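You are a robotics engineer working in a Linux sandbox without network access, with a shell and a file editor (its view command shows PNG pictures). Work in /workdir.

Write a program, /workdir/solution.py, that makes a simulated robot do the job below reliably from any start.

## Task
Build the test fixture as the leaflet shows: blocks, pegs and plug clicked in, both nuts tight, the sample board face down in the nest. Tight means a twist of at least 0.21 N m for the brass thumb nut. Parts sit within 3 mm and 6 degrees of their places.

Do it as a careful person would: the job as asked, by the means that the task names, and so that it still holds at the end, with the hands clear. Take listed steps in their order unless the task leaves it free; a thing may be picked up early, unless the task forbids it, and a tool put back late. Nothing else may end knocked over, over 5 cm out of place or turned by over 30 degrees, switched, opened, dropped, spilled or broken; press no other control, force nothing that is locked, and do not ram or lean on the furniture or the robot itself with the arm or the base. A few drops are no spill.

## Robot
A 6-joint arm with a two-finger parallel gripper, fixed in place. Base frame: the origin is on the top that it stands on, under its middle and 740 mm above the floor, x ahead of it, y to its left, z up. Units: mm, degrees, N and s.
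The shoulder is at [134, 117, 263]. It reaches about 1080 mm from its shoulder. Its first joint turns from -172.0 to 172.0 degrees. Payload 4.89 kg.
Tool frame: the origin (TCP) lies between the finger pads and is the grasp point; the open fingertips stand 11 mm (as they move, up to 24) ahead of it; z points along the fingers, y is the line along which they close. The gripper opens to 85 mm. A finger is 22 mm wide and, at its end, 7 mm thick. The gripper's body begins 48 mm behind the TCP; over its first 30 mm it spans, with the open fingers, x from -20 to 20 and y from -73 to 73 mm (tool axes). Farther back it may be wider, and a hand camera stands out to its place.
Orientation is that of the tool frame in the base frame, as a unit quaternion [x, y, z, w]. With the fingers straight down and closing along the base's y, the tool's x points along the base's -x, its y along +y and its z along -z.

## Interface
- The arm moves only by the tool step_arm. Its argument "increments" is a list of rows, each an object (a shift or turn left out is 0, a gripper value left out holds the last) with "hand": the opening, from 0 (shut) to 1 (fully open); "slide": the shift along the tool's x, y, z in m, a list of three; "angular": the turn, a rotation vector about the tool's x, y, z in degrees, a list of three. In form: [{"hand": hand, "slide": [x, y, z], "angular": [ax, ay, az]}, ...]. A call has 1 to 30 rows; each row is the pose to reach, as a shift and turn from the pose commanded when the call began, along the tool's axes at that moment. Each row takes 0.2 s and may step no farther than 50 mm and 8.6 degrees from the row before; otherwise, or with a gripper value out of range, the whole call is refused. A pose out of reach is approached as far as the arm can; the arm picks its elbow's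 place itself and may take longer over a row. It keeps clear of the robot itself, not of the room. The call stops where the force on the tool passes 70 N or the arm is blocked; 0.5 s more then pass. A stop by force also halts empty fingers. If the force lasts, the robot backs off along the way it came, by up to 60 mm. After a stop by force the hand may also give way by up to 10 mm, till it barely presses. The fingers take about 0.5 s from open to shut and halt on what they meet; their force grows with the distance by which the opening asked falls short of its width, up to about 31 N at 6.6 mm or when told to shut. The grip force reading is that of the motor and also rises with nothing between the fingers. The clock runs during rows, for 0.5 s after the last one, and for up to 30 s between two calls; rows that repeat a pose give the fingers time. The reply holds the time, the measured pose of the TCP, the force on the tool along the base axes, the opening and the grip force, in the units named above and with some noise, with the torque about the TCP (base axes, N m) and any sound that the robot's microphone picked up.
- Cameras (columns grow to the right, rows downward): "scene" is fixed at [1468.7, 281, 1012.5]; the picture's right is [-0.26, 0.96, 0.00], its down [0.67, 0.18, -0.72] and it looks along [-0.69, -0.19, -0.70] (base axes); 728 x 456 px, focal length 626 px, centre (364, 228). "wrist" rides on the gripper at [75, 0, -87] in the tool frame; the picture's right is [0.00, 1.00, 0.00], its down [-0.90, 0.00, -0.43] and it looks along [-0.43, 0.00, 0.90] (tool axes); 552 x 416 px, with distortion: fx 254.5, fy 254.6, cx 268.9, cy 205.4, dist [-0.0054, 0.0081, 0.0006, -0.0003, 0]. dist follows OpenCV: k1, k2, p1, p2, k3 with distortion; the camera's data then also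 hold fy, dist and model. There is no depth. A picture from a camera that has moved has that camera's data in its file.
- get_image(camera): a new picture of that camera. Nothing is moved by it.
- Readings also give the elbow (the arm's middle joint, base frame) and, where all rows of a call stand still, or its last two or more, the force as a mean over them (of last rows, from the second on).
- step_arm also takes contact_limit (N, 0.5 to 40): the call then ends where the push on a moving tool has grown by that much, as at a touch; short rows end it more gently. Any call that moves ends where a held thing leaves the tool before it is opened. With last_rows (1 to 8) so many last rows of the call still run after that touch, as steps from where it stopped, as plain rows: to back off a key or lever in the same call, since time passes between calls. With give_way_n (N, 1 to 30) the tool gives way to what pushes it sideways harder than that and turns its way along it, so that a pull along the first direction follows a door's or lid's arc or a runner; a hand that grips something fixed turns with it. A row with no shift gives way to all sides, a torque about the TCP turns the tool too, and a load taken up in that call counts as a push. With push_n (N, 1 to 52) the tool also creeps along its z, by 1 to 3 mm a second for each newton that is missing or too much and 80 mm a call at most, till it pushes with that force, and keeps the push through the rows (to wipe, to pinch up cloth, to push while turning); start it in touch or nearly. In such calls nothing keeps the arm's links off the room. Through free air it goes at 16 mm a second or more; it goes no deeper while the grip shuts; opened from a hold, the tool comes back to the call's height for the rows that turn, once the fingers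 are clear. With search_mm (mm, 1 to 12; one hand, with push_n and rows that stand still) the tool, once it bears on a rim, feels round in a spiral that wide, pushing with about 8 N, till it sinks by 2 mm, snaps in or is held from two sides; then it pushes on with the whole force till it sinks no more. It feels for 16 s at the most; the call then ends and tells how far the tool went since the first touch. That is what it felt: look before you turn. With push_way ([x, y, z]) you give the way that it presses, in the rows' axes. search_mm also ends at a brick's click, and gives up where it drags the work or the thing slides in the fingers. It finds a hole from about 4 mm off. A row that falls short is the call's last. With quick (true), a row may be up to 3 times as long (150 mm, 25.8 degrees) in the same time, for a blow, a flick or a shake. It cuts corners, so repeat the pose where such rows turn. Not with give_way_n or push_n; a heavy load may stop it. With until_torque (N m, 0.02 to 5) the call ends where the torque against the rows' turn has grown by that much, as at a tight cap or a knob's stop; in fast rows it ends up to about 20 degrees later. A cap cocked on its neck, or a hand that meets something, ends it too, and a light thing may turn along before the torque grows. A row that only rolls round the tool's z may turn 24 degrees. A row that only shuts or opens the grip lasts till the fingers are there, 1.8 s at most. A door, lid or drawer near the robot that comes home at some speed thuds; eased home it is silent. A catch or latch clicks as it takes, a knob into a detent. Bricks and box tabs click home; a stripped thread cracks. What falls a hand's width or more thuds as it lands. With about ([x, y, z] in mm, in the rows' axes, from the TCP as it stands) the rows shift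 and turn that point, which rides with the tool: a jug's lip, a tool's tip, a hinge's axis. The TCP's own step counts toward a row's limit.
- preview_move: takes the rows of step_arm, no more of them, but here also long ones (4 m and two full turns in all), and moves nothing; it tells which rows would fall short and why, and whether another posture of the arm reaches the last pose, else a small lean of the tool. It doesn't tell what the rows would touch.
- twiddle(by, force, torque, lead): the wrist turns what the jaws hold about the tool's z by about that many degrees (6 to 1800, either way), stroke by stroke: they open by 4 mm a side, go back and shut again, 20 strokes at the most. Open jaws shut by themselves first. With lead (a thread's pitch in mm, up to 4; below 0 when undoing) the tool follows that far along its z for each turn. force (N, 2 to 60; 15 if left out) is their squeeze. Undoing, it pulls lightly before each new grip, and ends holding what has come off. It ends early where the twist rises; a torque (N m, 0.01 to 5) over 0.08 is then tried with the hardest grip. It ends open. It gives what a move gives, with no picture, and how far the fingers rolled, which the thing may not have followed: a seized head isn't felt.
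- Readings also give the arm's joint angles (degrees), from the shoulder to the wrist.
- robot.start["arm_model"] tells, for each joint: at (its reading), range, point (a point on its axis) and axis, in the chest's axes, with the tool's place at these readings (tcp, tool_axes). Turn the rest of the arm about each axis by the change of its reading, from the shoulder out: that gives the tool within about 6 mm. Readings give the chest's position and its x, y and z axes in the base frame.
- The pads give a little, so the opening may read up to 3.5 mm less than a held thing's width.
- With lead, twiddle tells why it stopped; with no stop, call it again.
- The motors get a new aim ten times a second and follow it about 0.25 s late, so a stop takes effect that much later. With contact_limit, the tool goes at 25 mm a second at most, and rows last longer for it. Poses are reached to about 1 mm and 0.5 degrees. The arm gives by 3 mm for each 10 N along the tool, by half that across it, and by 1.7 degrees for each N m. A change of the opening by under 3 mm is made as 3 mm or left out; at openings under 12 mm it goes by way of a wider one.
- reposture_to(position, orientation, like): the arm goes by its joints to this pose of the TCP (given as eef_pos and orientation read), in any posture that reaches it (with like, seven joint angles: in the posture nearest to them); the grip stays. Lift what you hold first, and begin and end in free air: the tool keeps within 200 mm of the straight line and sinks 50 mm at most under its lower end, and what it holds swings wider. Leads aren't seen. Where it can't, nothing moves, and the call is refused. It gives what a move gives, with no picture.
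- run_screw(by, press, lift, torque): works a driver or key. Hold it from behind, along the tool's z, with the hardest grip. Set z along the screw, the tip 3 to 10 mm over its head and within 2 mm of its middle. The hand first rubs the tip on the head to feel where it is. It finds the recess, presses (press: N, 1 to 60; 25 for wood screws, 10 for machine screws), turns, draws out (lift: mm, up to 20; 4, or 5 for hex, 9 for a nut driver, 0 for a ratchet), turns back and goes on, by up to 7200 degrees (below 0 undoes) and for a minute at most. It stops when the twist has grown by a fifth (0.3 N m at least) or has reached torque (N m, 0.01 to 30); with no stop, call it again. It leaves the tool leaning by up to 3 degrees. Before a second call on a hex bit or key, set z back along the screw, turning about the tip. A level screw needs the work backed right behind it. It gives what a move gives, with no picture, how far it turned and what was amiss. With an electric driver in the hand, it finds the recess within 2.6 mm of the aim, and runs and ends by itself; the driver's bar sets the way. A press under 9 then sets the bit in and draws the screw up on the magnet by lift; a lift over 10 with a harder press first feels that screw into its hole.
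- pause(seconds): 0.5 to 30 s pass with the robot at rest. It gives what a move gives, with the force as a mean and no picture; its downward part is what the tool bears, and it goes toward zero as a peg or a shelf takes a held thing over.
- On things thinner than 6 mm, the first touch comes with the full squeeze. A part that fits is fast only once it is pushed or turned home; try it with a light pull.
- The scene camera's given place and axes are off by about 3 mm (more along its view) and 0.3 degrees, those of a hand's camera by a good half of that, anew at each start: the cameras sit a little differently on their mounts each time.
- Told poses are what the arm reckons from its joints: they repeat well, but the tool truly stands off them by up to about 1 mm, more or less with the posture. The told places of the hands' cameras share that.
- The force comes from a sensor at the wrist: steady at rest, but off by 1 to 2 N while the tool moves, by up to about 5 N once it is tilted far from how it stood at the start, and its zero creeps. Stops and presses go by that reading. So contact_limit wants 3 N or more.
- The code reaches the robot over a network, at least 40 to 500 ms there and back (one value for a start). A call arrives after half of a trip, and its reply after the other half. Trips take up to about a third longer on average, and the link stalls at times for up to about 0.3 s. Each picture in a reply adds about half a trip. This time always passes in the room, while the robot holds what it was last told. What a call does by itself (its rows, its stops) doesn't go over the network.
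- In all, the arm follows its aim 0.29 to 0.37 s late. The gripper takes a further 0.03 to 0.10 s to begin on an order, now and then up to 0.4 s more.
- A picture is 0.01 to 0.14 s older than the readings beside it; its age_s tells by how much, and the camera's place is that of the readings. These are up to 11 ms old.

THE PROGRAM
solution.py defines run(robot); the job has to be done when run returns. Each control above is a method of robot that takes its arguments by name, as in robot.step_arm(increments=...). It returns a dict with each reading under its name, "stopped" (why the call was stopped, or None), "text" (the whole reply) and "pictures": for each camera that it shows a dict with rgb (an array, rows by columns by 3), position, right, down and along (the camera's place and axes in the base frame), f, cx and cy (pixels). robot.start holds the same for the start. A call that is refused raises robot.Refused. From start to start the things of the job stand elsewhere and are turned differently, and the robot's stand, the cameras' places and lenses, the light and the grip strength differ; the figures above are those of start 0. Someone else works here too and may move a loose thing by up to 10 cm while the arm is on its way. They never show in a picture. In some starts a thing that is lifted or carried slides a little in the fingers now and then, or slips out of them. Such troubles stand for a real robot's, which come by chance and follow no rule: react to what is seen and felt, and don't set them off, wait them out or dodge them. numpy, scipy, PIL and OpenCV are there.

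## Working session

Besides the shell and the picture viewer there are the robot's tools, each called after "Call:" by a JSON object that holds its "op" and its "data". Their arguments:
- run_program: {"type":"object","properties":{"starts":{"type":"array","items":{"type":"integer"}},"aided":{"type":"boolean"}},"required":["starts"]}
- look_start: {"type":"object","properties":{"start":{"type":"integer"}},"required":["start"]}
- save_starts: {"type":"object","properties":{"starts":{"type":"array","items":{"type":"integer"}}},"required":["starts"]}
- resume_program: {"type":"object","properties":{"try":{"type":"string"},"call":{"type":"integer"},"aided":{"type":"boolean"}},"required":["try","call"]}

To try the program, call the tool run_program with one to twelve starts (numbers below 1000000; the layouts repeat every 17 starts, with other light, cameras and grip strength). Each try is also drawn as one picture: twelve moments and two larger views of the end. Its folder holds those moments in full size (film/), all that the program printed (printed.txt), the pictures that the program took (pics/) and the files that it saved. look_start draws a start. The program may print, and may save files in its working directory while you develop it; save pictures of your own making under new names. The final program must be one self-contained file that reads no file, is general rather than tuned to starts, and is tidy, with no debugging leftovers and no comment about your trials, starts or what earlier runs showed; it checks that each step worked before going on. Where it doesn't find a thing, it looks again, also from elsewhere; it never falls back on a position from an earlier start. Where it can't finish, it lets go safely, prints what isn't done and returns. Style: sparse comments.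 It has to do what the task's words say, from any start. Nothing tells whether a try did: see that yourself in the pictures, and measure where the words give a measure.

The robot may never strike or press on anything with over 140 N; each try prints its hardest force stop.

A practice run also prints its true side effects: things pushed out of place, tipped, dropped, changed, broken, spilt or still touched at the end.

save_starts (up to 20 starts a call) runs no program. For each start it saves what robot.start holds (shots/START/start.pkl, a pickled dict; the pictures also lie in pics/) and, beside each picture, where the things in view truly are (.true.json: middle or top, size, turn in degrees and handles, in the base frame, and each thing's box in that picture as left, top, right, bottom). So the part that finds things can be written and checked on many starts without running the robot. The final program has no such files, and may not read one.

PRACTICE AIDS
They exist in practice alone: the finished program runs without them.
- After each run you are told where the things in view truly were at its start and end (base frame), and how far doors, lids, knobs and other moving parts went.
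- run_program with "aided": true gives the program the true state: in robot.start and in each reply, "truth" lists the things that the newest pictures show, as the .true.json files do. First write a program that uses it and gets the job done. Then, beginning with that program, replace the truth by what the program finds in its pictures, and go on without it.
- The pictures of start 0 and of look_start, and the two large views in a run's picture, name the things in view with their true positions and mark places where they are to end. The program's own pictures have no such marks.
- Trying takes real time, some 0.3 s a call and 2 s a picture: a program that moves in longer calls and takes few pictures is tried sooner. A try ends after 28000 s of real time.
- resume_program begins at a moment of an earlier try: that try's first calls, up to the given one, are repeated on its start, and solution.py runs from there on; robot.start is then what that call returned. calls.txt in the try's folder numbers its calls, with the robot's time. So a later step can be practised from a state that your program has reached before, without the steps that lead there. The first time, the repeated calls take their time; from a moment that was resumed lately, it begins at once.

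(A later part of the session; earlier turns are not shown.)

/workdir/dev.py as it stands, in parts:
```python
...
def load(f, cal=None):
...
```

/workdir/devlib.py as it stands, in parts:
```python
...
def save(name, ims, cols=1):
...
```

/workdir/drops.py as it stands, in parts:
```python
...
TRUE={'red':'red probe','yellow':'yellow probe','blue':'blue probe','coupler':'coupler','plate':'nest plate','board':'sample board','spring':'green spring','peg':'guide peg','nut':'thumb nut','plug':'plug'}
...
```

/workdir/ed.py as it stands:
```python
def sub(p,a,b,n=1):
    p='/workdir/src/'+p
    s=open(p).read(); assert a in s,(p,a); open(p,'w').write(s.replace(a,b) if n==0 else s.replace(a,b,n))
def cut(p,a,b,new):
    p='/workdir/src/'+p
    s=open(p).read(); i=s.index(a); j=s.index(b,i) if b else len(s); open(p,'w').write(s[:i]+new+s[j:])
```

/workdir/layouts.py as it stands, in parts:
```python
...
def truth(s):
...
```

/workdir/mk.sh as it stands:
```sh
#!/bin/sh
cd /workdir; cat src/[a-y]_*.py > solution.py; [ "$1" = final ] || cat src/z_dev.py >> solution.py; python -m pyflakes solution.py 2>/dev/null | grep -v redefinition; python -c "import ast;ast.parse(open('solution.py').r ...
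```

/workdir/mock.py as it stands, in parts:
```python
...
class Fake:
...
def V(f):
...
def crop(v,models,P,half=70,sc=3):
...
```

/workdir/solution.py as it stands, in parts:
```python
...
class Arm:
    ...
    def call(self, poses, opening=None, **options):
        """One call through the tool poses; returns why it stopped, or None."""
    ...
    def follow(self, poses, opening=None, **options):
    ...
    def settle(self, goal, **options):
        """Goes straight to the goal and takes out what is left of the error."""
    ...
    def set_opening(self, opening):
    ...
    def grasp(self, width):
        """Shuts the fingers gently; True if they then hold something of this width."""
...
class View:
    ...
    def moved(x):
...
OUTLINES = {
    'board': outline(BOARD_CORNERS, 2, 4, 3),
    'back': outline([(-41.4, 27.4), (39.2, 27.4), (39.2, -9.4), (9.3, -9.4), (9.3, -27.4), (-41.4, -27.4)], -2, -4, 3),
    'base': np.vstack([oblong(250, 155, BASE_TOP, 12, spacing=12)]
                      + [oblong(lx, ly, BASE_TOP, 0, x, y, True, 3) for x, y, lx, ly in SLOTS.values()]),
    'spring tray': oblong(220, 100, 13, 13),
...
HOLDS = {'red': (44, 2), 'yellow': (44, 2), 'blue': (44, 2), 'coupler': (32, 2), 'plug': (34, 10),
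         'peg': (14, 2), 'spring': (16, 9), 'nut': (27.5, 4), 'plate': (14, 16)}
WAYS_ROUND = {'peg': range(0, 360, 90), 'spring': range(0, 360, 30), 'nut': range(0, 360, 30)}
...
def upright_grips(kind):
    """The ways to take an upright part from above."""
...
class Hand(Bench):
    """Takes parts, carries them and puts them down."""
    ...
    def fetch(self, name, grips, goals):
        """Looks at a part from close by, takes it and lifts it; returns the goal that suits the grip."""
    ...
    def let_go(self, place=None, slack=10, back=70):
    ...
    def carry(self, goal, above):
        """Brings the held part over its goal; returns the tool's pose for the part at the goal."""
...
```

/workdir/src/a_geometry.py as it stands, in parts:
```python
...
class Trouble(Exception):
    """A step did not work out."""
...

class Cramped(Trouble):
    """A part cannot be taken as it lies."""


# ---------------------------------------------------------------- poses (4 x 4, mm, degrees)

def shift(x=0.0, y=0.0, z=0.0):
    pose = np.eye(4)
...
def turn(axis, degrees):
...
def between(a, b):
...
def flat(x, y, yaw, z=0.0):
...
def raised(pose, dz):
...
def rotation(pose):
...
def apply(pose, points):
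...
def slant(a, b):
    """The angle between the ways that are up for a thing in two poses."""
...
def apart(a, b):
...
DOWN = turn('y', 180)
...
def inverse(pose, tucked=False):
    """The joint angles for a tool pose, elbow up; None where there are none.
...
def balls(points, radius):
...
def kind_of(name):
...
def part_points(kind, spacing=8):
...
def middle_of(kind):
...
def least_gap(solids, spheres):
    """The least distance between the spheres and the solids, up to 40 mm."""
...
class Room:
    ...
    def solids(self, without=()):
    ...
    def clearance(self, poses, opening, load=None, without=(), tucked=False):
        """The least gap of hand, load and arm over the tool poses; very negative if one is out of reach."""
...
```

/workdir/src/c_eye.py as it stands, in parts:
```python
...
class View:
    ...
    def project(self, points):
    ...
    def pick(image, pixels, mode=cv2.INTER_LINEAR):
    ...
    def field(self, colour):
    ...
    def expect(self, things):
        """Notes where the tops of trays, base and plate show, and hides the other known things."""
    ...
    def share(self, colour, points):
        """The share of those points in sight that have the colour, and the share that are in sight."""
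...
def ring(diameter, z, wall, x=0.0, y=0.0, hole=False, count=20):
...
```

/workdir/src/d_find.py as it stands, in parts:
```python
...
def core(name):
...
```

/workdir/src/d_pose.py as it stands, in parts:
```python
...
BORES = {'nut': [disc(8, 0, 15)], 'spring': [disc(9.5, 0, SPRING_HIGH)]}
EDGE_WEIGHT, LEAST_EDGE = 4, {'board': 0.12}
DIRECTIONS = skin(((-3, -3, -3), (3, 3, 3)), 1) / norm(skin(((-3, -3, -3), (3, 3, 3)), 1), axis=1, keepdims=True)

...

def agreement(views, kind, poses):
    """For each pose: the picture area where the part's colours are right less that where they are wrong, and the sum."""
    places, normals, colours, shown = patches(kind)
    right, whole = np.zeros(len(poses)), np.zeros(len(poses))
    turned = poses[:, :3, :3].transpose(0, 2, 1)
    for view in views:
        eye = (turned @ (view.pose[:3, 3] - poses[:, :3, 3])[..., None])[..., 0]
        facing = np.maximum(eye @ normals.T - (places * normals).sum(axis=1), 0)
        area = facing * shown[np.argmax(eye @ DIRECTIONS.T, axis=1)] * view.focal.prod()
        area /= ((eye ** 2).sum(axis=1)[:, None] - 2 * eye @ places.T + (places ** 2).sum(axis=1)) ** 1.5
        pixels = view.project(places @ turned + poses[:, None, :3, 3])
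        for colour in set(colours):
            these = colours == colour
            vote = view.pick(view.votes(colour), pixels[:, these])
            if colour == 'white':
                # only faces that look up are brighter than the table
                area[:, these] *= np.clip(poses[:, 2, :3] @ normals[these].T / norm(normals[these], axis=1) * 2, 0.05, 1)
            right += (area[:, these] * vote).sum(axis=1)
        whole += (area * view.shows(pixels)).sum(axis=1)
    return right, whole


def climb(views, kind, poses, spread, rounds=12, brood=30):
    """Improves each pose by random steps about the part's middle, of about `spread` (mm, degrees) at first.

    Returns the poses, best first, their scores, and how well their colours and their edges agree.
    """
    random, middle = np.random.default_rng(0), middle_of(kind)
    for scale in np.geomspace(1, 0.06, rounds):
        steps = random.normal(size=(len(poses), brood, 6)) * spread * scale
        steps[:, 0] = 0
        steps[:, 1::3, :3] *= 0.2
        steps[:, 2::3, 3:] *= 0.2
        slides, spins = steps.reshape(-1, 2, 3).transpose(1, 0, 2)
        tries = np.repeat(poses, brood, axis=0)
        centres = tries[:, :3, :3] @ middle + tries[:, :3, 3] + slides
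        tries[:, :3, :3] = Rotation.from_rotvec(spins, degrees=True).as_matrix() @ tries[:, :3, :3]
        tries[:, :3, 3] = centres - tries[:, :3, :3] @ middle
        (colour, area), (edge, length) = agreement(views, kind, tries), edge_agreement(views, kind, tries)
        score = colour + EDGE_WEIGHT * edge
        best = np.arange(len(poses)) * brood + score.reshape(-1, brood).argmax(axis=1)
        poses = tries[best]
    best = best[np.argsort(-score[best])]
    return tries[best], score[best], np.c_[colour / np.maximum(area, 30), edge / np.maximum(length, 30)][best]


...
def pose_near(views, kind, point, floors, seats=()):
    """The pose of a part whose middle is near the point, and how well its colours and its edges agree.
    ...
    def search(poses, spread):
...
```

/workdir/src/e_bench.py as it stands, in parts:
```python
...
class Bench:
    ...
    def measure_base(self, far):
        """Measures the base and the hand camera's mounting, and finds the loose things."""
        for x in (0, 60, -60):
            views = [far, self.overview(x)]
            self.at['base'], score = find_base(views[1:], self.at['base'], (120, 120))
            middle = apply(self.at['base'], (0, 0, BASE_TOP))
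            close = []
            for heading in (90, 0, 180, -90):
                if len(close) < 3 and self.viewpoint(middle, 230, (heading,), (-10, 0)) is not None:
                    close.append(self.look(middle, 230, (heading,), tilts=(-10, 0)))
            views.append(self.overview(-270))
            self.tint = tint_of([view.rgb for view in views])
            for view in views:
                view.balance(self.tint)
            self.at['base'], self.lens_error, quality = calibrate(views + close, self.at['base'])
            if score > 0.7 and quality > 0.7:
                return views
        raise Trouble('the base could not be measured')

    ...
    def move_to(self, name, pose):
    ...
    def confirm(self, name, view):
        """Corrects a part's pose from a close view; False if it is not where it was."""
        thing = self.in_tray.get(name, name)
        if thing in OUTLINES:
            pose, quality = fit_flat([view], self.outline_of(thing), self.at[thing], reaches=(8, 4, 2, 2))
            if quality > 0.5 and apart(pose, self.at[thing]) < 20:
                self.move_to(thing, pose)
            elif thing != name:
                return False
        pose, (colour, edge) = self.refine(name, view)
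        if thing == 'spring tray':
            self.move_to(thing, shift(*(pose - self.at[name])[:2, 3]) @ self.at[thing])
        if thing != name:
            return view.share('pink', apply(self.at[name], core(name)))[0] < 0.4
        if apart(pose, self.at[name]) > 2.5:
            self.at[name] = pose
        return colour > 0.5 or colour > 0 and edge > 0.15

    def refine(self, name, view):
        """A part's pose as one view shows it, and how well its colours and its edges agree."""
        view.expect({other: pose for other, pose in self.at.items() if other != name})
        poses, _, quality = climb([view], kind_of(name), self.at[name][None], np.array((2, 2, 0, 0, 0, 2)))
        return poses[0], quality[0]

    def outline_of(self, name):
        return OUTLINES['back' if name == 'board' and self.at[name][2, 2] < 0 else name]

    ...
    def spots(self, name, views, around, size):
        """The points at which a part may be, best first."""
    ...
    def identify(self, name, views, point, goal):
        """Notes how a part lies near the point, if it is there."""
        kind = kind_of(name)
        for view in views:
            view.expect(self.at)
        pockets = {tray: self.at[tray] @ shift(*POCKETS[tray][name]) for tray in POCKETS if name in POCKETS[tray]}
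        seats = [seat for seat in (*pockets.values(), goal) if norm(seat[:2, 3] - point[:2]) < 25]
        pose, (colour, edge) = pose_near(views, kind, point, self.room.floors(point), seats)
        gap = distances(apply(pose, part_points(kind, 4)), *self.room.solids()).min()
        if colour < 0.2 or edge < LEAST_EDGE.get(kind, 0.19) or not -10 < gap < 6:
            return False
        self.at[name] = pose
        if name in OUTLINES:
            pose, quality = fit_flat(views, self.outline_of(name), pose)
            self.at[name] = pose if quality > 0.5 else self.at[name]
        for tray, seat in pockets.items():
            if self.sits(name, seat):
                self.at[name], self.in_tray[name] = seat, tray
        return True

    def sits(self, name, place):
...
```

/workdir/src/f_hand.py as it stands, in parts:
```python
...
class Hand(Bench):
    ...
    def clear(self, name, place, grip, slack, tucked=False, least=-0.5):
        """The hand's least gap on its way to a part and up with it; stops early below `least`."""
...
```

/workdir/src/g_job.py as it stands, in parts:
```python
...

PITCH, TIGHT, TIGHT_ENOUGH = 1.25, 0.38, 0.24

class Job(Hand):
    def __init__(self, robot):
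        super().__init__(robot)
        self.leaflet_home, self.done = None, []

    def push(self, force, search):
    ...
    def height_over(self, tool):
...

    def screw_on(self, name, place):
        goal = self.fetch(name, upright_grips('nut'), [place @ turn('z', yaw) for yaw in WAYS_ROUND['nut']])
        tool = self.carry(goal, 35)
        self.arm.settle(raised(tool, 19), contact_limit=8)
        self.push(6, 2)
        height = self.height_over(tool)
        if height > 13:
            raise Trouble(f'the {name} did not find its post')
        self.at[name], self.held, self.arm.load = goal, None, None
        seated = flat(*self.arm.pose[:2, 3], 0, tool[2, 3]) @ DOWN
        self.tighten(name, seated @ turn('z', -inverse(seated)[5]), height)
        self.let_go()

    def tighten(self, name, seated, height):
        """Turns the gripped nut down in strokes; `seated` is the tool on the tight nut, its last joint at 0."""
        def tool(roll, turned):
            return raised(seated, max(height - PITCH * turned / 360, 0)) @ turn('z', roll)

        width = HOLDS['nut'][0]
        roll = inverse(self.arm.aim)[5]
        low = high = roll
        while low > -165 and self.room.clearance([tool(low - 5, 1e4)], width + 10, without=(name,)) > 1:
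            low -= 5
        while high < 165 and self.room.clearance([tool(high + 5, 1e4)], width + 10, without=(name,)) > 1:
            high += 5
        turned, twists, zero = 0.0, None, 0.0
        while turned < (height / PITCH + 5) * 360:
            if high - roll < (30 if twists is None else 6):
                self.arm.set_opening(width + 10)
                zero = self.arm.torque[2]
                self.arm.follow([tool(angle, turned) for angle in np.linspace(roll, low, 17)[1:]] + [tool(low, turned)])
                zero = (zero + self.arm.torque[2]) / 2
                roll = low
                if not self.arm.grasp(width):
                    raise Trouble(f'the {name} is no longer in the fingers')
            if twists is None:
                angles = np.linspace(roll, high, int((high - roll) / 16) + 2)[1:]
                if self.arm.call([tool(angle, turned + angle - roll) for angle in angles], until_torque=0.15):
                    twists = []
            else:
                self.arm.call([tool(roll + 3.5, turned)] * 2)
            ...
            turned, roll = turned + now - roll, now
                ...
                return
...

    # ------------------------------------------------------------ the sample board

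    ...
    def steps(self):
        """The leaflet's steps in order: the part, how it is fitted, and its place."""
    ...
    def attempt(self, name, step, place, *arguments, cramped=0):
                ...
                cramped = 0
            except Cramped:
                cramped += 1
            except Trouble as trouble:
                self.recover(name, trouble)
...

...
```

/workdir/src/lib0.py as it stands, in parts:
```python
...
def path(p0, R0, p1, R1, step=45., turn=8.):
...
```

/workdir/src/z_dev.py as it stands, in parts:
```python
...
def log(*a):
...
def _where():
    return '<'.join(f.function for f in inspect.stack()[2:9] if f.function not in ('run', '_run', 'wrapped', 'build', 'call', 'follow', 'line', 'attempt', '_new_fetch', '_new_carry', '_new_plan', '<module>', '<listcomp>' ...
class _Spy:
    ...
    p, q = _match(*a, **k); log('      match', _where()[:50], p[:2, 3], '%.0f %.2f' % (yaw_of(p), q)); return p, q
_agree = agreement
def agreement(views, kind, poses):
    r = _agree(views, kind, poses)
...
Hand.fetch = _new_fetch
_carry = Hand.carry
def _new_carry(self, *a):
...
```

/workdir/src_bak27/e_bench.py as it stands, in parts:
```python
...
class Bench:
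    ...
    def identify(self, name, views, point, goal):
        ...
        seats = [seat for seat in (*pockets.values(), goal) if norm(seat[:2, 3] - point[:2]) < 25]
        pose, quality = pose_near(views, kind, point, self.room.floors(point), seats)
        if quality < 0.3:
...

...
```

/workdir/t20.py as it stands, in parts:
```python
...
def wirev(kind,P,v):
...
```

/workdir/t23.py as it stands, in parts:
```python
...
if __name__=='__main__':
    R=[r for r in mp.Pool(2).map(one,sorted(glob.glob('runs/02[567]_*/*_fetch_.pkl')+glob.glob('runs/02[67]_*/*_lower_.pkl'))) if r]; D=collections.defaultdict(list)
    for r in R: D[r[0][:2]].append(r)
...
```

```bash
cd /workdir && export OMP_NUM_THREADS=1 OPENBLAS_NUM_THREADS=1; cat > t19.py <<'E'
from mock import *
R=[]
for f in sorted(glob.glob('runs/02[67]_*/*_lower_.pkl')):
    fs=sorted(glob.glob(os.path.dirname(f)+'/*.pkl')); name=pickle.load(open(fs[fs.index(f)-1],'rb'))['held']
    if not name or 'spring' not in name: continue
    v=V(f); at=v.r['at']; v.expect({k:p for k,p in at.items() if k!=name}); a,b=agreement([v],'spring',at[name][None]); R.append((a[0]/b[0],f,name,v))
R.sort(key=lambda r:r[0]); ims=[]
for q,f,name,v in R[:5]+R[-1:]:
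    P=apply(v.r['at'][name],(0,0,11)); ims.append(crop(v,[],P,30,3).copy())
    px=v.project(apply(v.r['at'][name],ring(13,20,0)[:,:3])); print(f,'%.2f'%q,np.percentile(v.pick(v.hsv,px[None])[0],[10,50,90],axis=0).T.round(2).tolist())
    v.rgb=np.stack([v.field('spring')*255,v.field('base')*120,v.free*90],-1).astype(np.uint8); ims.append(crop(v,[],P,30,3).copy())
save('v/a.png',ims,6)
E
python t19.py
```

```text
runs/027_start6/031_lower_.pkl -0.04 [[104.68, 128.71, 133.42], [0.07, 0.18, 0.39], [0.7, 0.93, 1.01]]
runs/027_start9/025_lower_.pkl 0.06 [[76.05, 129.7, 132.86], [0.08, 0.34, 0.48], [0.65, 0.78, 0.85]]
runs/027_start4/025_lower_.pkl 0.10 [[81.91, 129.56, 134.21], [0.07, 0.29, 0.45], [0.69, 0.8, 0.92]]
runs/027_start4/022_lower_.pkl 0.15 [[91.97, 129.88, 135.04], [0.08, 0.31, 0.45], [0.71, 0.78, 0.93]]
runs/027_start9/031_lower_.pkl 0.20 [[102.05, 129.95, 133.57], [0.05, 0.28, 0.44], [0.74, 0.9, 1.02]]
runs/026_start5/044_lower_.pkl 1.34 [[112.19, 135.03, 138.29], [0.03, 0.35, 0.46], [0.9, 0.93, 1.11]]
```

View /workdir/v/a.png

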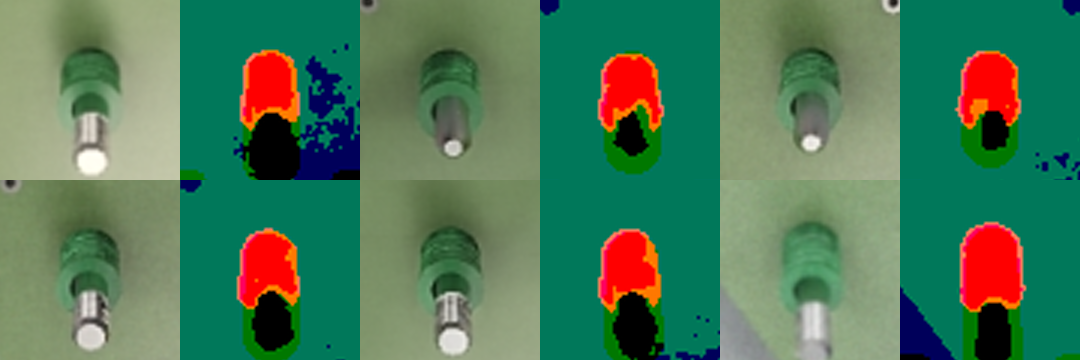

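```bash
cd /workdir && python - <<'E'
from ed import *
cut('e_bench.py', "        pose, (colour, edge) = self.refine", "    def outline_of", '''        self.prepare([view], name)
        (pose,), _, (quality,) = climb([view], kind_of(name), self.at[name][None], np.array((2, 2, 0, 0, 0, 2)))
        if thing == 'spring tray':
            self.move_to(thing, shift(*(pose - self.at[name])[:2, 3]) @ self.at[thing])
        if thing != name:
            return view.share('pink', apply(self.at[name], core(name)))[0] < 0.4
        if apart(pose, self.at[name]) > 3.5:
            self.at[name] = pose
        return quality > 0.5

    def prepare(self, views, name):
        """Tells the views what else is in them; a spring must not be hidden with the base's posts."""
        shown = (name, 'base') if kind_of(name) == 'spring' else (name,)
        for view in views:
            view.expect({other: pose for other, pose in self.at.items() if other not in shown})

''')
sub('e_bench.py', '''            for view in views:
                view.expect(self.at)
            for point''', '''            self.prepare(views, name)
            for point''')
sub('e_bench.py', '''        for view in views:
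            view.expect(self.at)
        pockets''', '''        self.prepare(views, name)
        pockets''')
sub('e_bench.py', "pose, (colour, edge) = pose_near(", "pose, quality = pose_near(")
sub('e_bench.py', "if colour < 0.2 or edge < LEAST_EDGE.get(kind, 0.19) or not -10 < gap < 6:", "if quality < 1.25 or not -10 < gap < 6:")
sub('d_pose.py', "EDGE_WEIGHT, LEAST_EDGE = 4, {'board': 0.12}\n", "EDGE_WEIGHT = 4\n")
sub('d_pose.py', "np.c_[colour / np.maximum(area, 30), edge / np.maximum(length, 30)][best]", "(colour / np.maximum(area, 30) + EDGE_WEIGHT * edge / np.maximum(length, 30))[best]")
sub('d_pose.py', "Returns the poses, best first, their scores, and how well their colours and their edges agree.", "Returns the poses, best first, their scores, and their qualities: 1.5 or more for a part in plain view.")
sub('d_pose.py', "and how well its colours and its edges agree.", "and its quality.")
sub('z_dev.py', "def agreement(views, kind, poses):\n    r = _agree(views, kind, poses)\n    if len(poses) == 1: log('      agree', _where()[:40], kind, '%.2f of %.0f' % (r[0][0] / max(r[1][0], 1), r[1][0]))\n    return r\n", "_climb = climb\ndef climb(views, kind, poses, *a):\n    r = _climb(views, kind, poses, *a)\n    if len(views) == 1: log('      climb', _where()[:40], kind, 'q%.2f' % r[2][0], between(poses[0], r[0][0]).round(1))\n    return r\n")
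sub('z_dev.py', "_agree = agreement\n", "")
E
cat > t24.py <<'E'
from mock import *
from drops import TRUE
from t20 import wirev
import multiprocessing as mp
C=[(c['name'],c['files'],c['true']) for c in pickle.load(open('cases2.pkl','rb')) if c['name'] in('board','plate')]
for s in (2,4,6):
    fs=sorted(glob.glob(f'runs/027_start{s}/*.pkl')); k=[i for i,f in enumerate(fs) if '_lower_.' in f][-1]
    C.append(('board',fs[k+1:k+4],[t for t in V(fs[k]).truth if 'sample board' in t['name']][0]))
def one(c):
    name,fs,t=c; vs=[V(f) for f in fs]; j=Job(Fake(vs[0].r['tool'])); j.at.clear(); j.at.update(vs[0].r['at']); j.at.pop(name,None); j.in_tray=vs[0].r['in_tray']
    goal=[s[2] for s in j.steps() if s[0]==name][0]; j.prepare(vs,name); t0=time.time(); out=fs[0][5:22]+' '+name
    for p in j.spots(name,vs,np.array(t['centre'])+(15,-10,0),130):
        out+=' | spot %s'%(p-t['centre']).round()
        if j.identify(name,vs,p,goal):
            P=j.at[name]; return out+' OK e %s tilt %.0f/%d sits %s %.0fs'%((apply(P,middle_of(name))-t['centre']).round(1),slant(P,np.eye(4)),t['tilt'],j.sits(name,goal),time.time()-t0),crop(vs[0],[wirev(name,P,vs[0])],t['centre'],100,2).copy()
    return out+' NONE',crop(vs[0],[],t['centre'],100,2).copy()
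if __name__=='__main__':
    R=mp.Pool(2).map(one,C,1); print('\n'.join(r[0] for r in R)); save('v/a.png',[r[1] for r in R],5)
E
export OMP_NUM_THREADS=1 OPENBLAS_NUM_THREADS=1; time python t24.py
```

```text
026_start3/011_lo board | spot [ 3. -1. -3.] OK e [0.9 0.1 0.2] tilt 0/0 sits False 15s
026_start3/018_lo board | spot [ 0. -1.  1.] OK e [ 1.2 -0.5  0.2] tilt 0/0 sits False 12s
026_start3/079_lo plate | spot [ 3. -1. -6.] OK e [1.1 0.7 0. ] tilt 0/0 sits False 17s
026_start5/009_lo board | spot [-3.  2. -1.] OK e [-0.8  0.8  0.2] tilt 0/0 sits False 15s
027_start4/033_lo plate | spot [ 0. -1. -6.] OK e [ 0.7 -0.4  0. ] tilt 0/0 sits False 14s
027_start4/037_lo plate | spot [ 0. -1. -6.] OK e [ 0.  -0.6  0. ] tilt 0/0 sits False 16s
027_start2/052_lo board | spot [0. 5. 5.] OK e [-0.5  1.5 -1.2] tilt 180/180 sits True 13s
027_start4/097_lo board | spot [3. 5. 5.] OK e [ 0.4  0.8 -1.2] tilt 180/180 sits True 14s
027_start6/052_lo board | spot [3. 5. 5.] OK e [ 0.2  0.6 -1.2] tilt 180/180 sits True 14s
real	1m11.456s
user	2m2.269s
sys	0m4.545s
```

```bash
cd /workdir && cat > t25.py <<'E'
import pickle,glob,sys,numpy as np
for d in sorted(g for p in sys.argv[1:] for g in glob.glob(p)):
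    last={}; held=set(); out=[]
    for f in sorted(glob.glob(d+'/*.pkl')):
        r=pickle.load(open(f,'rb'))
        if r.get('held'): held.add(r['held'].rstrip(' 0123456789'))
        names=[t['name'] for t in r.get('truth',[])]
        for t in r.get('truth',[]):
            n=t['name']
            if any(k in n for k in ('spring','peg','nut')) and 'holder' not in n: continue
            if n in last and np.linalg.norm(np.subtract(t['centre'],last[n][0]))>3 and not any(h in n for h in held):
                out.append('%s %s->%s %s (%s->%s)'%(n,last[n][1],f.split('/')[-1][:-4],np.subtract(t['centre'],last[n][0]),last[n][2],t['yaw']))
            last[n]=(t['centre'],f.split('/')[-1][:3],t['yaw'])
    print(d[5:],'; '.join(out)[:600])
E
python t25.py 'runs/02[2-7]_*'; grep -c "tighten" runs/027_*/log.txt
```

```text
022_start0 
022_start1 
022_start2 
023_start0 
023_start1 
023_start3 
023_start4 
024_start13 
024_start16 
024_start6 
024_start7 
024_start8 
025_start0 
025_start1 
026_start0 
026_start1 red probe block 011->012_look_ [  7. -16.   2.] (113.0->124.0); yellow probe block 032->033_look_ [23. -2. -3.] (113.0->-78.0)
026_start3 nest plate 078->079_look_ [-5. -2.  0.] (65.0->68.0); leaflet 138->139_return_leaflet_ [ -6. -35.   0.] (41.0->46.0)
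026_start5 sample board 008->009_look_ [4. 3. 0.] (-40.0->-50.0); leaflet 182->183_return_leaflet_ [-29. -31.   0.] (44.0->60.0)
027_start2 leaflet 130->131_return_leaflet_ [ -9. -44.   0.] (52.0->61.0)
027_start4 leaflet 147->148_return_leaflet_ [  3. -54.   0.] (43.0->53.0)
027_start6 leaflet 116->117_return_leaflet_ [-13. -40.   0.] (35.0->44.0)
027_start7 leaflet 071->072_return_leaflet_ [  7. -48.   0.] (40.0->44.0)
027_start8 
027_start9 leaflet 052->053_return_leaflet_ [ 34. -79.   0.] (45.0->39.0)
runs/027_start2/log.txt:130
runs/027_start4/log.txt:96
runs/027_start6/log.txt:113
runs/027_start7/log.txt:93
runs/027_start8/log.txt:105
runs/027_start9/log.txt:64
```

```bash
cd /workdir && cat layouts.py | head -12; cat > t25.py <<'E'
import pickle,glob,sys,numpy as np,re
from layouts import truth
for d in sorted(g for p in sys.argv[1:] for g in glob.glob(p)):
    s=int(re.search(r'start(\d+)',d).group(1)); T=truth(s)+truth(s+17 if s<17 else s-17); held=set(); out={}
    for f in sorted(glob.glob(d+'/*.pkl')):
        r=pickle.load(open(f,'rb'))
        if r.get('held'): held.add(r['held'].rstrip(' 0123456789'))
        for t in r.get('truth',[]):
            n=t['name']; o=[np.linalg.norm(np.subtract(t['centre'],u['centre'])) for u in T if u['name']==n]
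            if o and min(o)>3 and not any(h in n for h in held) and 'leaflet' not in n: out.setdefault(n,(f.split('/')[-1][:3],round(min(o))))
    print(d[5:],out)
E
python t25.py 'runs/02[2-7]_*'
```

```text
from devlib import *
import json
def truth(s):
    T=[]
    for f in glob.glob(f'/workdir/shots/{s}/pics/000_*.true.json'):
        d=json.load(open(f)); T+= d if isinstance(d,list) else d['things']
    return T
def scene_of(s):
    st=pickle.load(open(f'/workdir/shots/{s}/start.pkl','rb')); return st
if __name__=='__main__':
    names=set()
    for s in range(17):
022_start0 {}
022_start1 {}
022_start2 {}
023_start0 {}
023_start1 {}
023_start3 {}
023_start4 {}
024_start13 {}
024_start16 {'white guide peg': ('041', 44)}
024_start6 {}
024_start7 {}
024_start8 {}
025_start0 {}
025_start1 {}
026_start0 {}
026_start1 {'red probe block': ('012', 18), 'yellow probe block': ('033', 23)}
026_start3 {'green spring': ('034', 19), 'nest plate': ('079', 5), 'brass thumb nut': ('086', 14)}
026_start5 {'sample board': ('009', 5)}
027_start2 {}
027_start4 {}
027_start6 {}
027_start7 {}
027_start8 {}
027_start9 {}
```

```bash
cd /workdir && ls runs/024_start16/*.pkl | sed -n '34,46p' | xargs -n1 basename | tr '\n' ' '; python - <<'E'
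import pickle,glob
for n in range(36,46):
    f=glob.glob('/workdir/runs/024_start16/%03d*.pkl'%n)[0]; r=pickle.load(open(f,'rb'))
    print(n,r['held'],[(t['name'][-6:],t['centre'],t['tilt']) for t in r['truth'] if 'peg' in t['name'] or 'nut' in t['name']])
E
```

```text
034_fetch_.pkl 035_take_spring1.pkl 036_drop_view_spring1.pkl 037_drop_view_spring1.pkl 038_drop_view_spring1.pkl 039_fetch_.pkl 040_take_spring3.pkl 041_drop_view_spring3.pkl 042_drop_view_spring3.pkl 043_drop_view_spring3.pkl 044_fetch_.pkl 045_take_peg1.pkl 046_drop_view_peg1.pkl 36 spring 1 [('mb nut', [817.0, 199.0, 21.0], 0), ('mb nut', [781.0, 233.0, 21.0], 0), ('de peg', [702.0, 78.0, 18.0], 0), ('de peg', [730.0, 107.0, 18.0], 0), ('de peg', [758.0, 136.0, 18.0], 0), ('de peg', [785.0, 165.0, 18.0], 0)]
37 spring 1 [('mb nut', [817.0, 199.0, 21.0], 0), ('mb nut', [781.0, 233.0, 21.0], 0), ('de peg', [702.0, 78.0, 18.0], 0), ('de peg', [730.0, 107.0, 18.0], 0), ('de peg', [758.0, 136.0, 18.0], 0), ('de peg', [785.0, 165.0, 18.0], 0)]
38 spring 1 [('mb nut', [817.0, 199.0, 21.0], 0), ('mb nut', [781.0, 233.0, 21.0], 0), ('de peg', [702.0, 78.0, 18.0], 0), ('de peg', [730.0, 107.0, 18.0], 0), ('de peg', [758.0, 136.0, 18.0], 0), ('de peg', [785.0, 165.0, 18.0], 0)]
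39 None [('mb nut', [817.0, 199.0, 21.0], 0), ('mb nut', [781.0, 233.0, 21.0], 0), ('de peg', [702.0, 78.0, 18.0], 0), ('de peg', [730.0, 107.0, 18.0], 0), ('de peg', [758.0, 136.0, 18.0], 0), ('de peg', [785.0, 165.0, 18.0], 0)]
40 spring 3 [('mb nut', [817.0, 199.0, 21.0], 0), ('mb nut', [781.0, 233.0, 21.0], 0), ('de peg', [702.0, 78.0, 18.0], 0), ('de peg', [730.0, 107.0, 18.0], 0), ('de peg', [758.0, 136.0, 18.0], 0), ('de peg', [785.0, 165.0, 18.0], 0)]
41 spring 3 [('mb nut', [817.0, 199.0, 21.0], 0), ('mb nut', [781.0, 233.0, 21.0], 0), ('de peg', [702.0, 78.0, 18.0], 0), ('de peg', [730.0, 107.0, 18.0], 0), ('de peg', [758.0, 136.0, 18.0], 0), ('de peg', [816.0, 136.0, 7.0], 90)]
42 spring 3 [('mb nut', [817.0, 199.0, 21.0], 0), ('mb nut', [781.0, 233.0, 21.0], 0), ('de peg', [702.0, 78.0, 18.0], 0), ('de peg', [730.0, 107.0, 18.0], 0), ('de peg', [758.0, 136.0, 18.0], 0), ('de peg', [816.0, 136.0, 7.0], 90)]
43 spring 3 [('mb nut', [817.0, 199.0, 21.0], 0), ('mb nut', [781.0, 233.0, 21.0], 0), ('de peg', [702.0, 78.0, 18.0], 0), ('de peg', [730.0, 107.0, 18.0], 0), ('de peg', [758.0, 136.0, 18.0], 0), ('de peg', [816.0, 136.0, 7.0], 90)]
44 None [('mb nut', [817.0, 199.0, 21.0], 0), ('mb nut', [781.0, 233.0, 21.0], 0), ('de peg', [702.0, 78.0, 18.0], 0), ('de peg', [730.0, 107.0, 18.0], 0), ('de peg', [758.0, 136.0, 18.0], 0), ('de peg', [816.0, 136.0, 7.0], 90)]
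45 peg 1 [('mb nut', [817.0, 199.0, 21.0], 0), ('mb nut', [781.0, 233.0, 21.0], 0), ('de peg', [703.0, 77.0, 18.0], 0), ('de peg', [730.0, 107.0, 18.0], 0), ('de peg', [758.0, 136.0, 18.0], 0), ('de peg', [816.0, 136.0, 7.0], 90)]
```

```bash
cd /workdir && python - <<'E'
from ed import *
sub('a_geometry.py', '''class Cramped(Trouble):
    """A part cannot be taken as it lies."""
''', '''class Cramped(Trouble):
    """A part cannot be taken as it lies."""


class Stuck(Trouble):
    """Trying again would not help."""
''')
cut('g_job.py', '    def screw_on(', '    # ------------------------------------------------------------ the sample board', '''    def screw_on(self, name, place):
        goal = self.fetch(name, upright_grips('nut'), [place @ turn('z', yaw) for yaw in WAYS_ROUND['nut']])
        tool = self.carry(goal, 35)
        self.arm.settle(raised(tool, 19), contact_limit=8)
        self.push(6, 2)
        if self.height_over(tool) > 13:
            raise Trouble(f'the {name} did not find its post')
        self.at[name], self.held, self.arm.load, self.turned = goal, None, None, 0.0
        seated = flat(*self.arm.pose[:2, 3], 0, tool[2, 3]) @ DOWN
        for _ in range(3):
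            with suppress(Trouble):
                self.tighten(name, seated @ turn('z', -inverse(seated)[5]))
                if self.turned < 0.6 * THREAD_TURN:
                    break
                return self.let_go()
        raise Stuck(f'the {name} does not run down and get tight')

    def tighten(self, name, seated):
        """Turns the nut down in strokes; `seated` is the tool on the tight nut, its last joint at 0."""
        def tool(angle):
            return raised(seated, PITCH * (high - angle) / 360) @ turn('z', angle)

        def free(angle):
            return abs(angle) < 170 and self.room.clearance([seated @ turn('z', angle)], width + 10, without=(name,)) > 1

        width, twists, zero = HOLDS['nut'][0], None, None
        low = high = roll = inverse(self.arm.aim)[5]
        while free(low - 5):
            low -= 5
        while free(high + 5):
            high += 5
        while self.turned < 2 * THREAD_TURN and high - low > 30:
            if zero is None or high - roll < (30 if twists is None else 6):
                self.arm.set_opening(width + 10)
                zero = self.arm.torque[2]
                self.arm.follow([tool(angle) for angle in np.linspace(roll, low, 17)] + [tool(low)])
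                zero, roll = (zero + self.arm.torque[2]) / 2, low
                if not self.arm.grasp(width):
                    break
            if twists is None:
                angles = np.linspace(roll, high, int((high - roll) / 16) + 2)[1:]
                if self.arm.call([tool(angle) for angle in angles], until_torque=0.15):
                    twists = []
            else:
                self.arm.call([tool(roll + 3.5)] * 2)
                twists.append(self.arm.torque[2] - zero)
            before, roll = roll, inverse(self.arm.aim)[5]
            self.turned += roll - before
            # a weak grip rides over the nut's facets; the peaks of the twist then tell how tight it is
            if twists and (twists[-1] > TIGHT or len(twists) > 36 and sorted(twists)[-3] > TIGHT_ENOUGH):
                return
            if twists and len(twists) > 20 and max(twists) < 0.12:
                twists = None
        raise Trouble(f'the {name} does not get tight')

''')
sub('g_job.py', "PITCH, TIGHT, TIGHT_ENOUGH = 1.25, 0.38, 0.24", "PITCH, THREAD_TURN = 1.25, 2100\nTIGHT, TIGHT_ENOUGH = 0.38, 0.24")
sub('g_job.py', "self.leaflet_home, self.done = None, []", "self.leaflet_home, self.done, self.turned = None, [], 0.0")
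sub('g_job.py', '''            except Cramped:
                cramped += 1
''', '''            except Stuck:
                raise
            except Cramped:
                cramped += 1
''')
sub('z_dev.py', "_carry = Hand.carry", '''MOVE = 0.0
_fetch2 = Hand.fetch
def _move_fetch(self, name, grips, goals):
    if not hasattr(self, 'rng2'): self.rng2 = np.random.default_rng(int(abs(self.robot.start['pictures']['scene']['position'][1] * 1000))); self.moved = set()
    thing = self.in_tray.get(name, name)
    if name not in self.moved and self.rng2.random() < MOVE * (3 if thing in ('plate', 'board') else 1) and thing in OUTLINES and self.at[thing][2, 3] < 25:
        self.moved.add(name); a, d = self.rng2.uniform(0, 360), self.rng2.uniform(15, 100); P = self.at[thing]
        new = shift(*P[:3, 3]) @ turn('z', a) @ shift(d) @ turn('z', self.rng2.uniform(-20, 20) - a) @ rotation(P)
        if least_gap(self.room.solids(('table', 'rest', thing, *self.in_tray)), balls(apply(new, part_points(thing)), 0)) > 3:
            log('FORCED MOVE', thing, name, '%.0f' % d); self.move_to(thing, new)
    return _fetch2(self, name, grips, goals)
Hand.fetch = _move_fetch
_tighten = Job.tighten
def _new_tighten(self, *a):
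    _tighten(self, *a); log('FORCED nothing: turned %.0f twist %.2f' % (self.turned, self.arm.torque[2]))
Job.tighten = _new_tighten
_carry = Hand.carry''')
sub('z_dev.py', "'_new_plan', ", "'_new_plan', '_move_fetch', '_new_tighten', ")
E
./mk.sh; echo "DROP = 0.35" >> solution.py
```

```text
(no output)
```

Call:
{"op": "run_program", "data": {"starts": [0,1,3,5], "aided": true}}

```text
start 0: the program ran to its end; ended at 1948 s after 666 calls; force stops 0; side effects: none; picture: runs/028_start0/film.png
truly, at the start (base frame, mm): nest plate middle [645.0, 337.0, 16.0], turned 25.0 degrees; green spring middle [683.0, 158.0, 19.0], turned 41.0 degrees; green spring middle [713.0, 184.0, 19.0], turned 41.0 degrees; green spring middle [743.0, 210.0, 19.0], turned 41.0 degrees; green spring middle [774.0, 236.0, 19.0], turned 41.0 degrees; sample board middle [284.0, -3.0, 19.0], turned -61.0 degrees; red probe block middle [318.0, -185.0, 23.0], turned 43.0 degrees; yellow probe block middle [374.0, -134.0, 23.0], turned 43.0 degrees; blue probe block middle [262.0, -236.0, 23.0], turned 43.0 degrees; coil coupler middle [290.0, -211.0, 19.0], turned 43.0 degrees; brass thumb nut middle [842.0, 229.0, 21.0], turned 41.0 degrees; brass thumb nut middle [810.0, 267.0, 21.0], turned 41.0 degrees; white guide peg middle [715.0, 120.0, 18.0], turned 41.0 degrees; white guide peg middle [745.0, 146.0, 18.0], turned 41.0 degrees; white guide peg middle [776.0, 172.0, 18.0], turned 41.0 degrees; white guide peg middle [806.0, 198.0, 18.0], turned 41.0 degrees
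truly, at the end (base frame, mm): nest plate middle [453.0, 70.0, 72.0], turned 45.0 degrees; sample board middle [454.0, 70.0, 71.0], turned 135.0 degrees; blue probe block middle [456.0, 74.0, 43.0], turned 45.0 degrees; brass thumb nut middle [431.0, -21.0, 73.0], turned 37.0 degrees; brass thumb nut middle [474.0, 163.0, 73.0], turned 16.0 degrees; white guide peg middle [406.0, 74.0, 71.0], turned -45.0 degrees; white guide peg middle [457.0, 24.0, 71.0], turned 45.0 degrees; white guide peg middle [461.0, 105.0, 71.0], turned -45.0 degrees; white guide peg middle [499.0, 66.0, 71.0], turned 45.0 degrees; coding plug middle [540.0, 158.0, 47.0], turned 45.0 degrees; sample rest middle [284.0, -3.0, 7.0], turned 29.0 degrees; leaflet middle [306.0, 357.0, 133.0], turned 39.0 degrees; probe block holder middle [318.0, -185.0, 7.0], turned 43.0 degrees; spring holder middle [763.0, 194.0, 7.0], turned 40.0 degrees
The fixture is built.

start 1: the program ran to its end; ended at 4156 s after 1324 calls; force stops 0; side effects: fx guide2 on the floor; picture: runs/028_start1/film.png
truly, at the start (base frame, mm): nest plate middle [286.0, -156.0, 16.0], turned 87.0 degrees; green spring middle [441.0, -330.0, 19.0], turned 92.0 degrees; green spring middle [440.0, -290.0, 19.0], turned 92.0 degrees; green spring middle [439.0, -250.0, 19.0], turned 92.0 degrees; green spring middle [438.0, -210.0, 19.0], turned 92.0 degrees; sample board middle [262.0, -733.0, 19.0], turned 4.0 degrees; red probe block middle [390.0, -760.0, 23.0], turned 113.0 degrees; yellow probe block middle [360.0, -690.0, 23.0], turned 113.0 degrees; blue probe block middle [420.0, -830.0, 23.0], turned 113.0 degrees; coil coupler middle [405.0, -795.0, 19.0], turned 113.0 degrees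; brass thumb nut middle [486.0, -161.0, 21.0], turned 92.0 degrees; brass thumb nut middle [436.0, -163.0, 21.0], turned 92.0 degrees; white guide peg middle [491.0, -328.0, 18.0], turned 92.0 degrees; white guide peg middle [490.0, -288.0, 18.0], turned 92.0 degrees; white guide peg middle [489.0, -248.0, 18.0], turned 92.0 degrees; white guide peg middle [488.0, -208.0, 18.0], turned 92.0 degrees
truly, at the end (base frame, mm): nest plate middle [320.0, -480.0, 72.0], turned 90.0 degrees; green spring middle [370.0, -400.0, 45.0], turned -86.0 degrees; green spring middle [269.0, -400.0, 45.0], turned -172.0 degrees; sample board middle [462.0, -517.0, 5.0], turned -30.0 degrees; red probe block middle [320.0, -509.0, 43.0], turned 90.0 degrees; yellow probe block middle [320.0, -492.0, 43.0], turned -90.0 degrees; blue probe block middle [320.0, -475.0, 43.0], turned 90.0 degrees; brass thumb nut middle [370.0, -560.0, 73.0], turned 62.0 degrees; brass thumb nut middle [270.0, -400.0, 73.0], turned 141.0 degrees; white guide peg middle [284.0, -510.0, 71.0], turned 90.0 degrees; white guide peg middle [355.0, -510.0, 71.0], turned -90.0 degrees; white guide peg middle [973.0, -817.0, -733.0], turned -146.0 degrees; white guide peg middle [460.0, -403.0, 12.0], turned 60.0 degrees; coding plug middle [382.0, -742.0, 22.0], turned -40.0 degrees; leaflet middle [86.0, -538.0, 133.0], turned 97.0 degrees; sample rest middle [262.0, -733.0, 7.0], turned 94.0 degrees
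Stopped: the peg 3 could not be fitted.
Not fitted: plug, peg 3, peg 4, board

start 3: the program ran to its end; ended at 1628 s after 658 calls; force stops 0; side effects: none; picture: runs/028_start3/film.png
truly, at the start (base frame, mm): nest plate middle [621.0, 417.0, 16.0], turned 65.0 degrees; green spring middle [715.0, 164.0, 19.0], turned 61.0 degrees; green spring middle [734.0, 199.0, 19.0], turned 61.0 degrees; green spring middle [754.0, 234.0, 19.0], turned 61.0 degrees; green spring middle [773.0, 269.0, 19.0], turned 61.0 degrees; sample board middle [271.0, -117.0, 19.0], turned -23.0 degrees; red probe block middle [363.0, -210.0, 23.0], turned 46.0 degrees; yellow probe block middle [416.0, -156.0, 23.0], turned 46.0 degrees; blue probe block middle [310.0, -265.0, 23.0], turned 46.0 degrees; coil coupler middle [337.0, -238.0, 19.0], turned 46.0 degrees; brass thumb nut middle [840.0, 285.0, 21.0], turned 61.0 degrees; brass thumb nut middle [796.0, 310.0, 21.0], turned 61.0 degrees; white guide peg middle [758.0, 140.0, 18.0], turned 61.0 degrees; white guide peg middle [778.0, 175.0, 18.0], turned 61.0 degrees; white guide peg middle [797.0, 210.0, 18.0], turned 61.0 degrees; white guide peg middle [817.0, 244.0, 18.0], turned 61.0 degrees
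truly, at the end (base frame, mm): nest plate middle [453.0, 71.0, 72.0], turned 45.0 degrees; green spring middle [361.0, 49.0, 45.0], turned -123.0 degrees; green spring middle [474.0, 163.0, 45.0], turned -109.0 degrees; sample board middle [452.0, 70.0, 71.0], turned 134.0 degrees; brass thumb nut middle [431.0, -21.0, 73.0], turned 62.0 degrees; brass thumb nut middle [474.0, 163.0, 73.0], turned 40.0 degrees; white guide peg middle [406.0, 75.0, 71.0], turned 45.0 degrees; white guide peg middle [457.0, 24.0, 71.0], turned -134.0 degrees; white guide peg middle [461.0, 105.0, 71.0], turned -45.0 degrees; white guide peg middle [499.0, 67.0, 71.0], turned -45.0 degrees; coding plug middle [540.0, 158.0, 47.0], turned 45.0 degrees; leaflet middle [295.0, 335.0, 133.0], turned 46.0 degrees
The fixture is built.

start 5: the program ran to its end; ended at 3754 s after 1188 calls; force stops 0; side effects: fx guide1 on the floor; picture: runs/028_start5/film.png
truly, at the start (base frame, mm): nest plate middle [654.0, 379.0, 16.0], turned 73.0 degrees; green spring middle [662.0, 114.0, 19.0], turned 43.0 degrees; green spring middle [691.0, 141.0, 19.0], turned 43.0 degrees; green spring middle [720.0, 169.0, 19.0], turned 43.0 degrees; green spring middle [749.0, 196.0, 19.0], turned 43.0 degrees; sample board middle [227.0, -99.0, 19.0], turned -40.0 degrees; red probe block middle [437.0, -157.0, 23.0], turned 39.0 degrees; yellow probe block middle [496.0, -109.0, 23.0], turned 39.0 degrees; blue probe block middle [378.0, -205.0, 23.0], turned 39.0 degrees; coil coupler middle [407.0, -181.0, 19.0], turned 39.0 degrees; brass thumb nut middle [818.0, 191.0, 21.0], turned 43.0 degrees; brass thumb nut middle [784.0, 228.0, 21.0], turned 43.0 degrees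; white guide peg middle [696.0, 77.0, 18.0], turned 43.0 degrees; white guide peg middle [725.0, 105.0, 18.0], turned 43.0 degrees; white guide peg middle [754.0, 132.0, 18.0], turned 43.0 degrees; white guide peg middle [783.0, 159.0, 18.0], turned 43.0 degrees
truly, at the end (base frame, mm): nest plate middle [453.0, 70.0, 72.0], turned 45.0 degrees; green spring middle [361.0, 50.0, 45.0], turned 45.0 degrees; green spring middle [474.0, 163.0, 45.0], turned -129.0 degrees; sample board middle [594.0, 32.0, 5.0], turned 164.0 degrees; red probe block middle [432.0, 50.0, 43.0], turned 45.0 degrees; yellow probe block middle [444.0, 62.0, 43.0], turned 46.0 degrees; blue probe block middle [456.0, 74.0, 43.0], turned 45.0 degrees; brass thumb nut middle [431.0, -21.0, 73.0], turned 22.0 degrees; brass thumb nut middle [474.0, 163.0, 73.0], turned -34.0 degrees; white guide peg middle [406.0, 74.0, 71.0], turned -45.0 degrees; white guide peg middle [754.0, 132.0, 18.0], turned 43.0 degrees; white guide peg middle [783.0, 159.0, 18.0], turned 43.0 degrees; coding plug middle [466.0, -133.0, 27.0], turned 39.0 degrees; leaflet middle [297.0, 321.0, 133.0], turned 56.0 degrees
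Stopped: the peg 2 could not be fitted.
Not fitted: plug, peg 2, peg 3, peg 4, board
```

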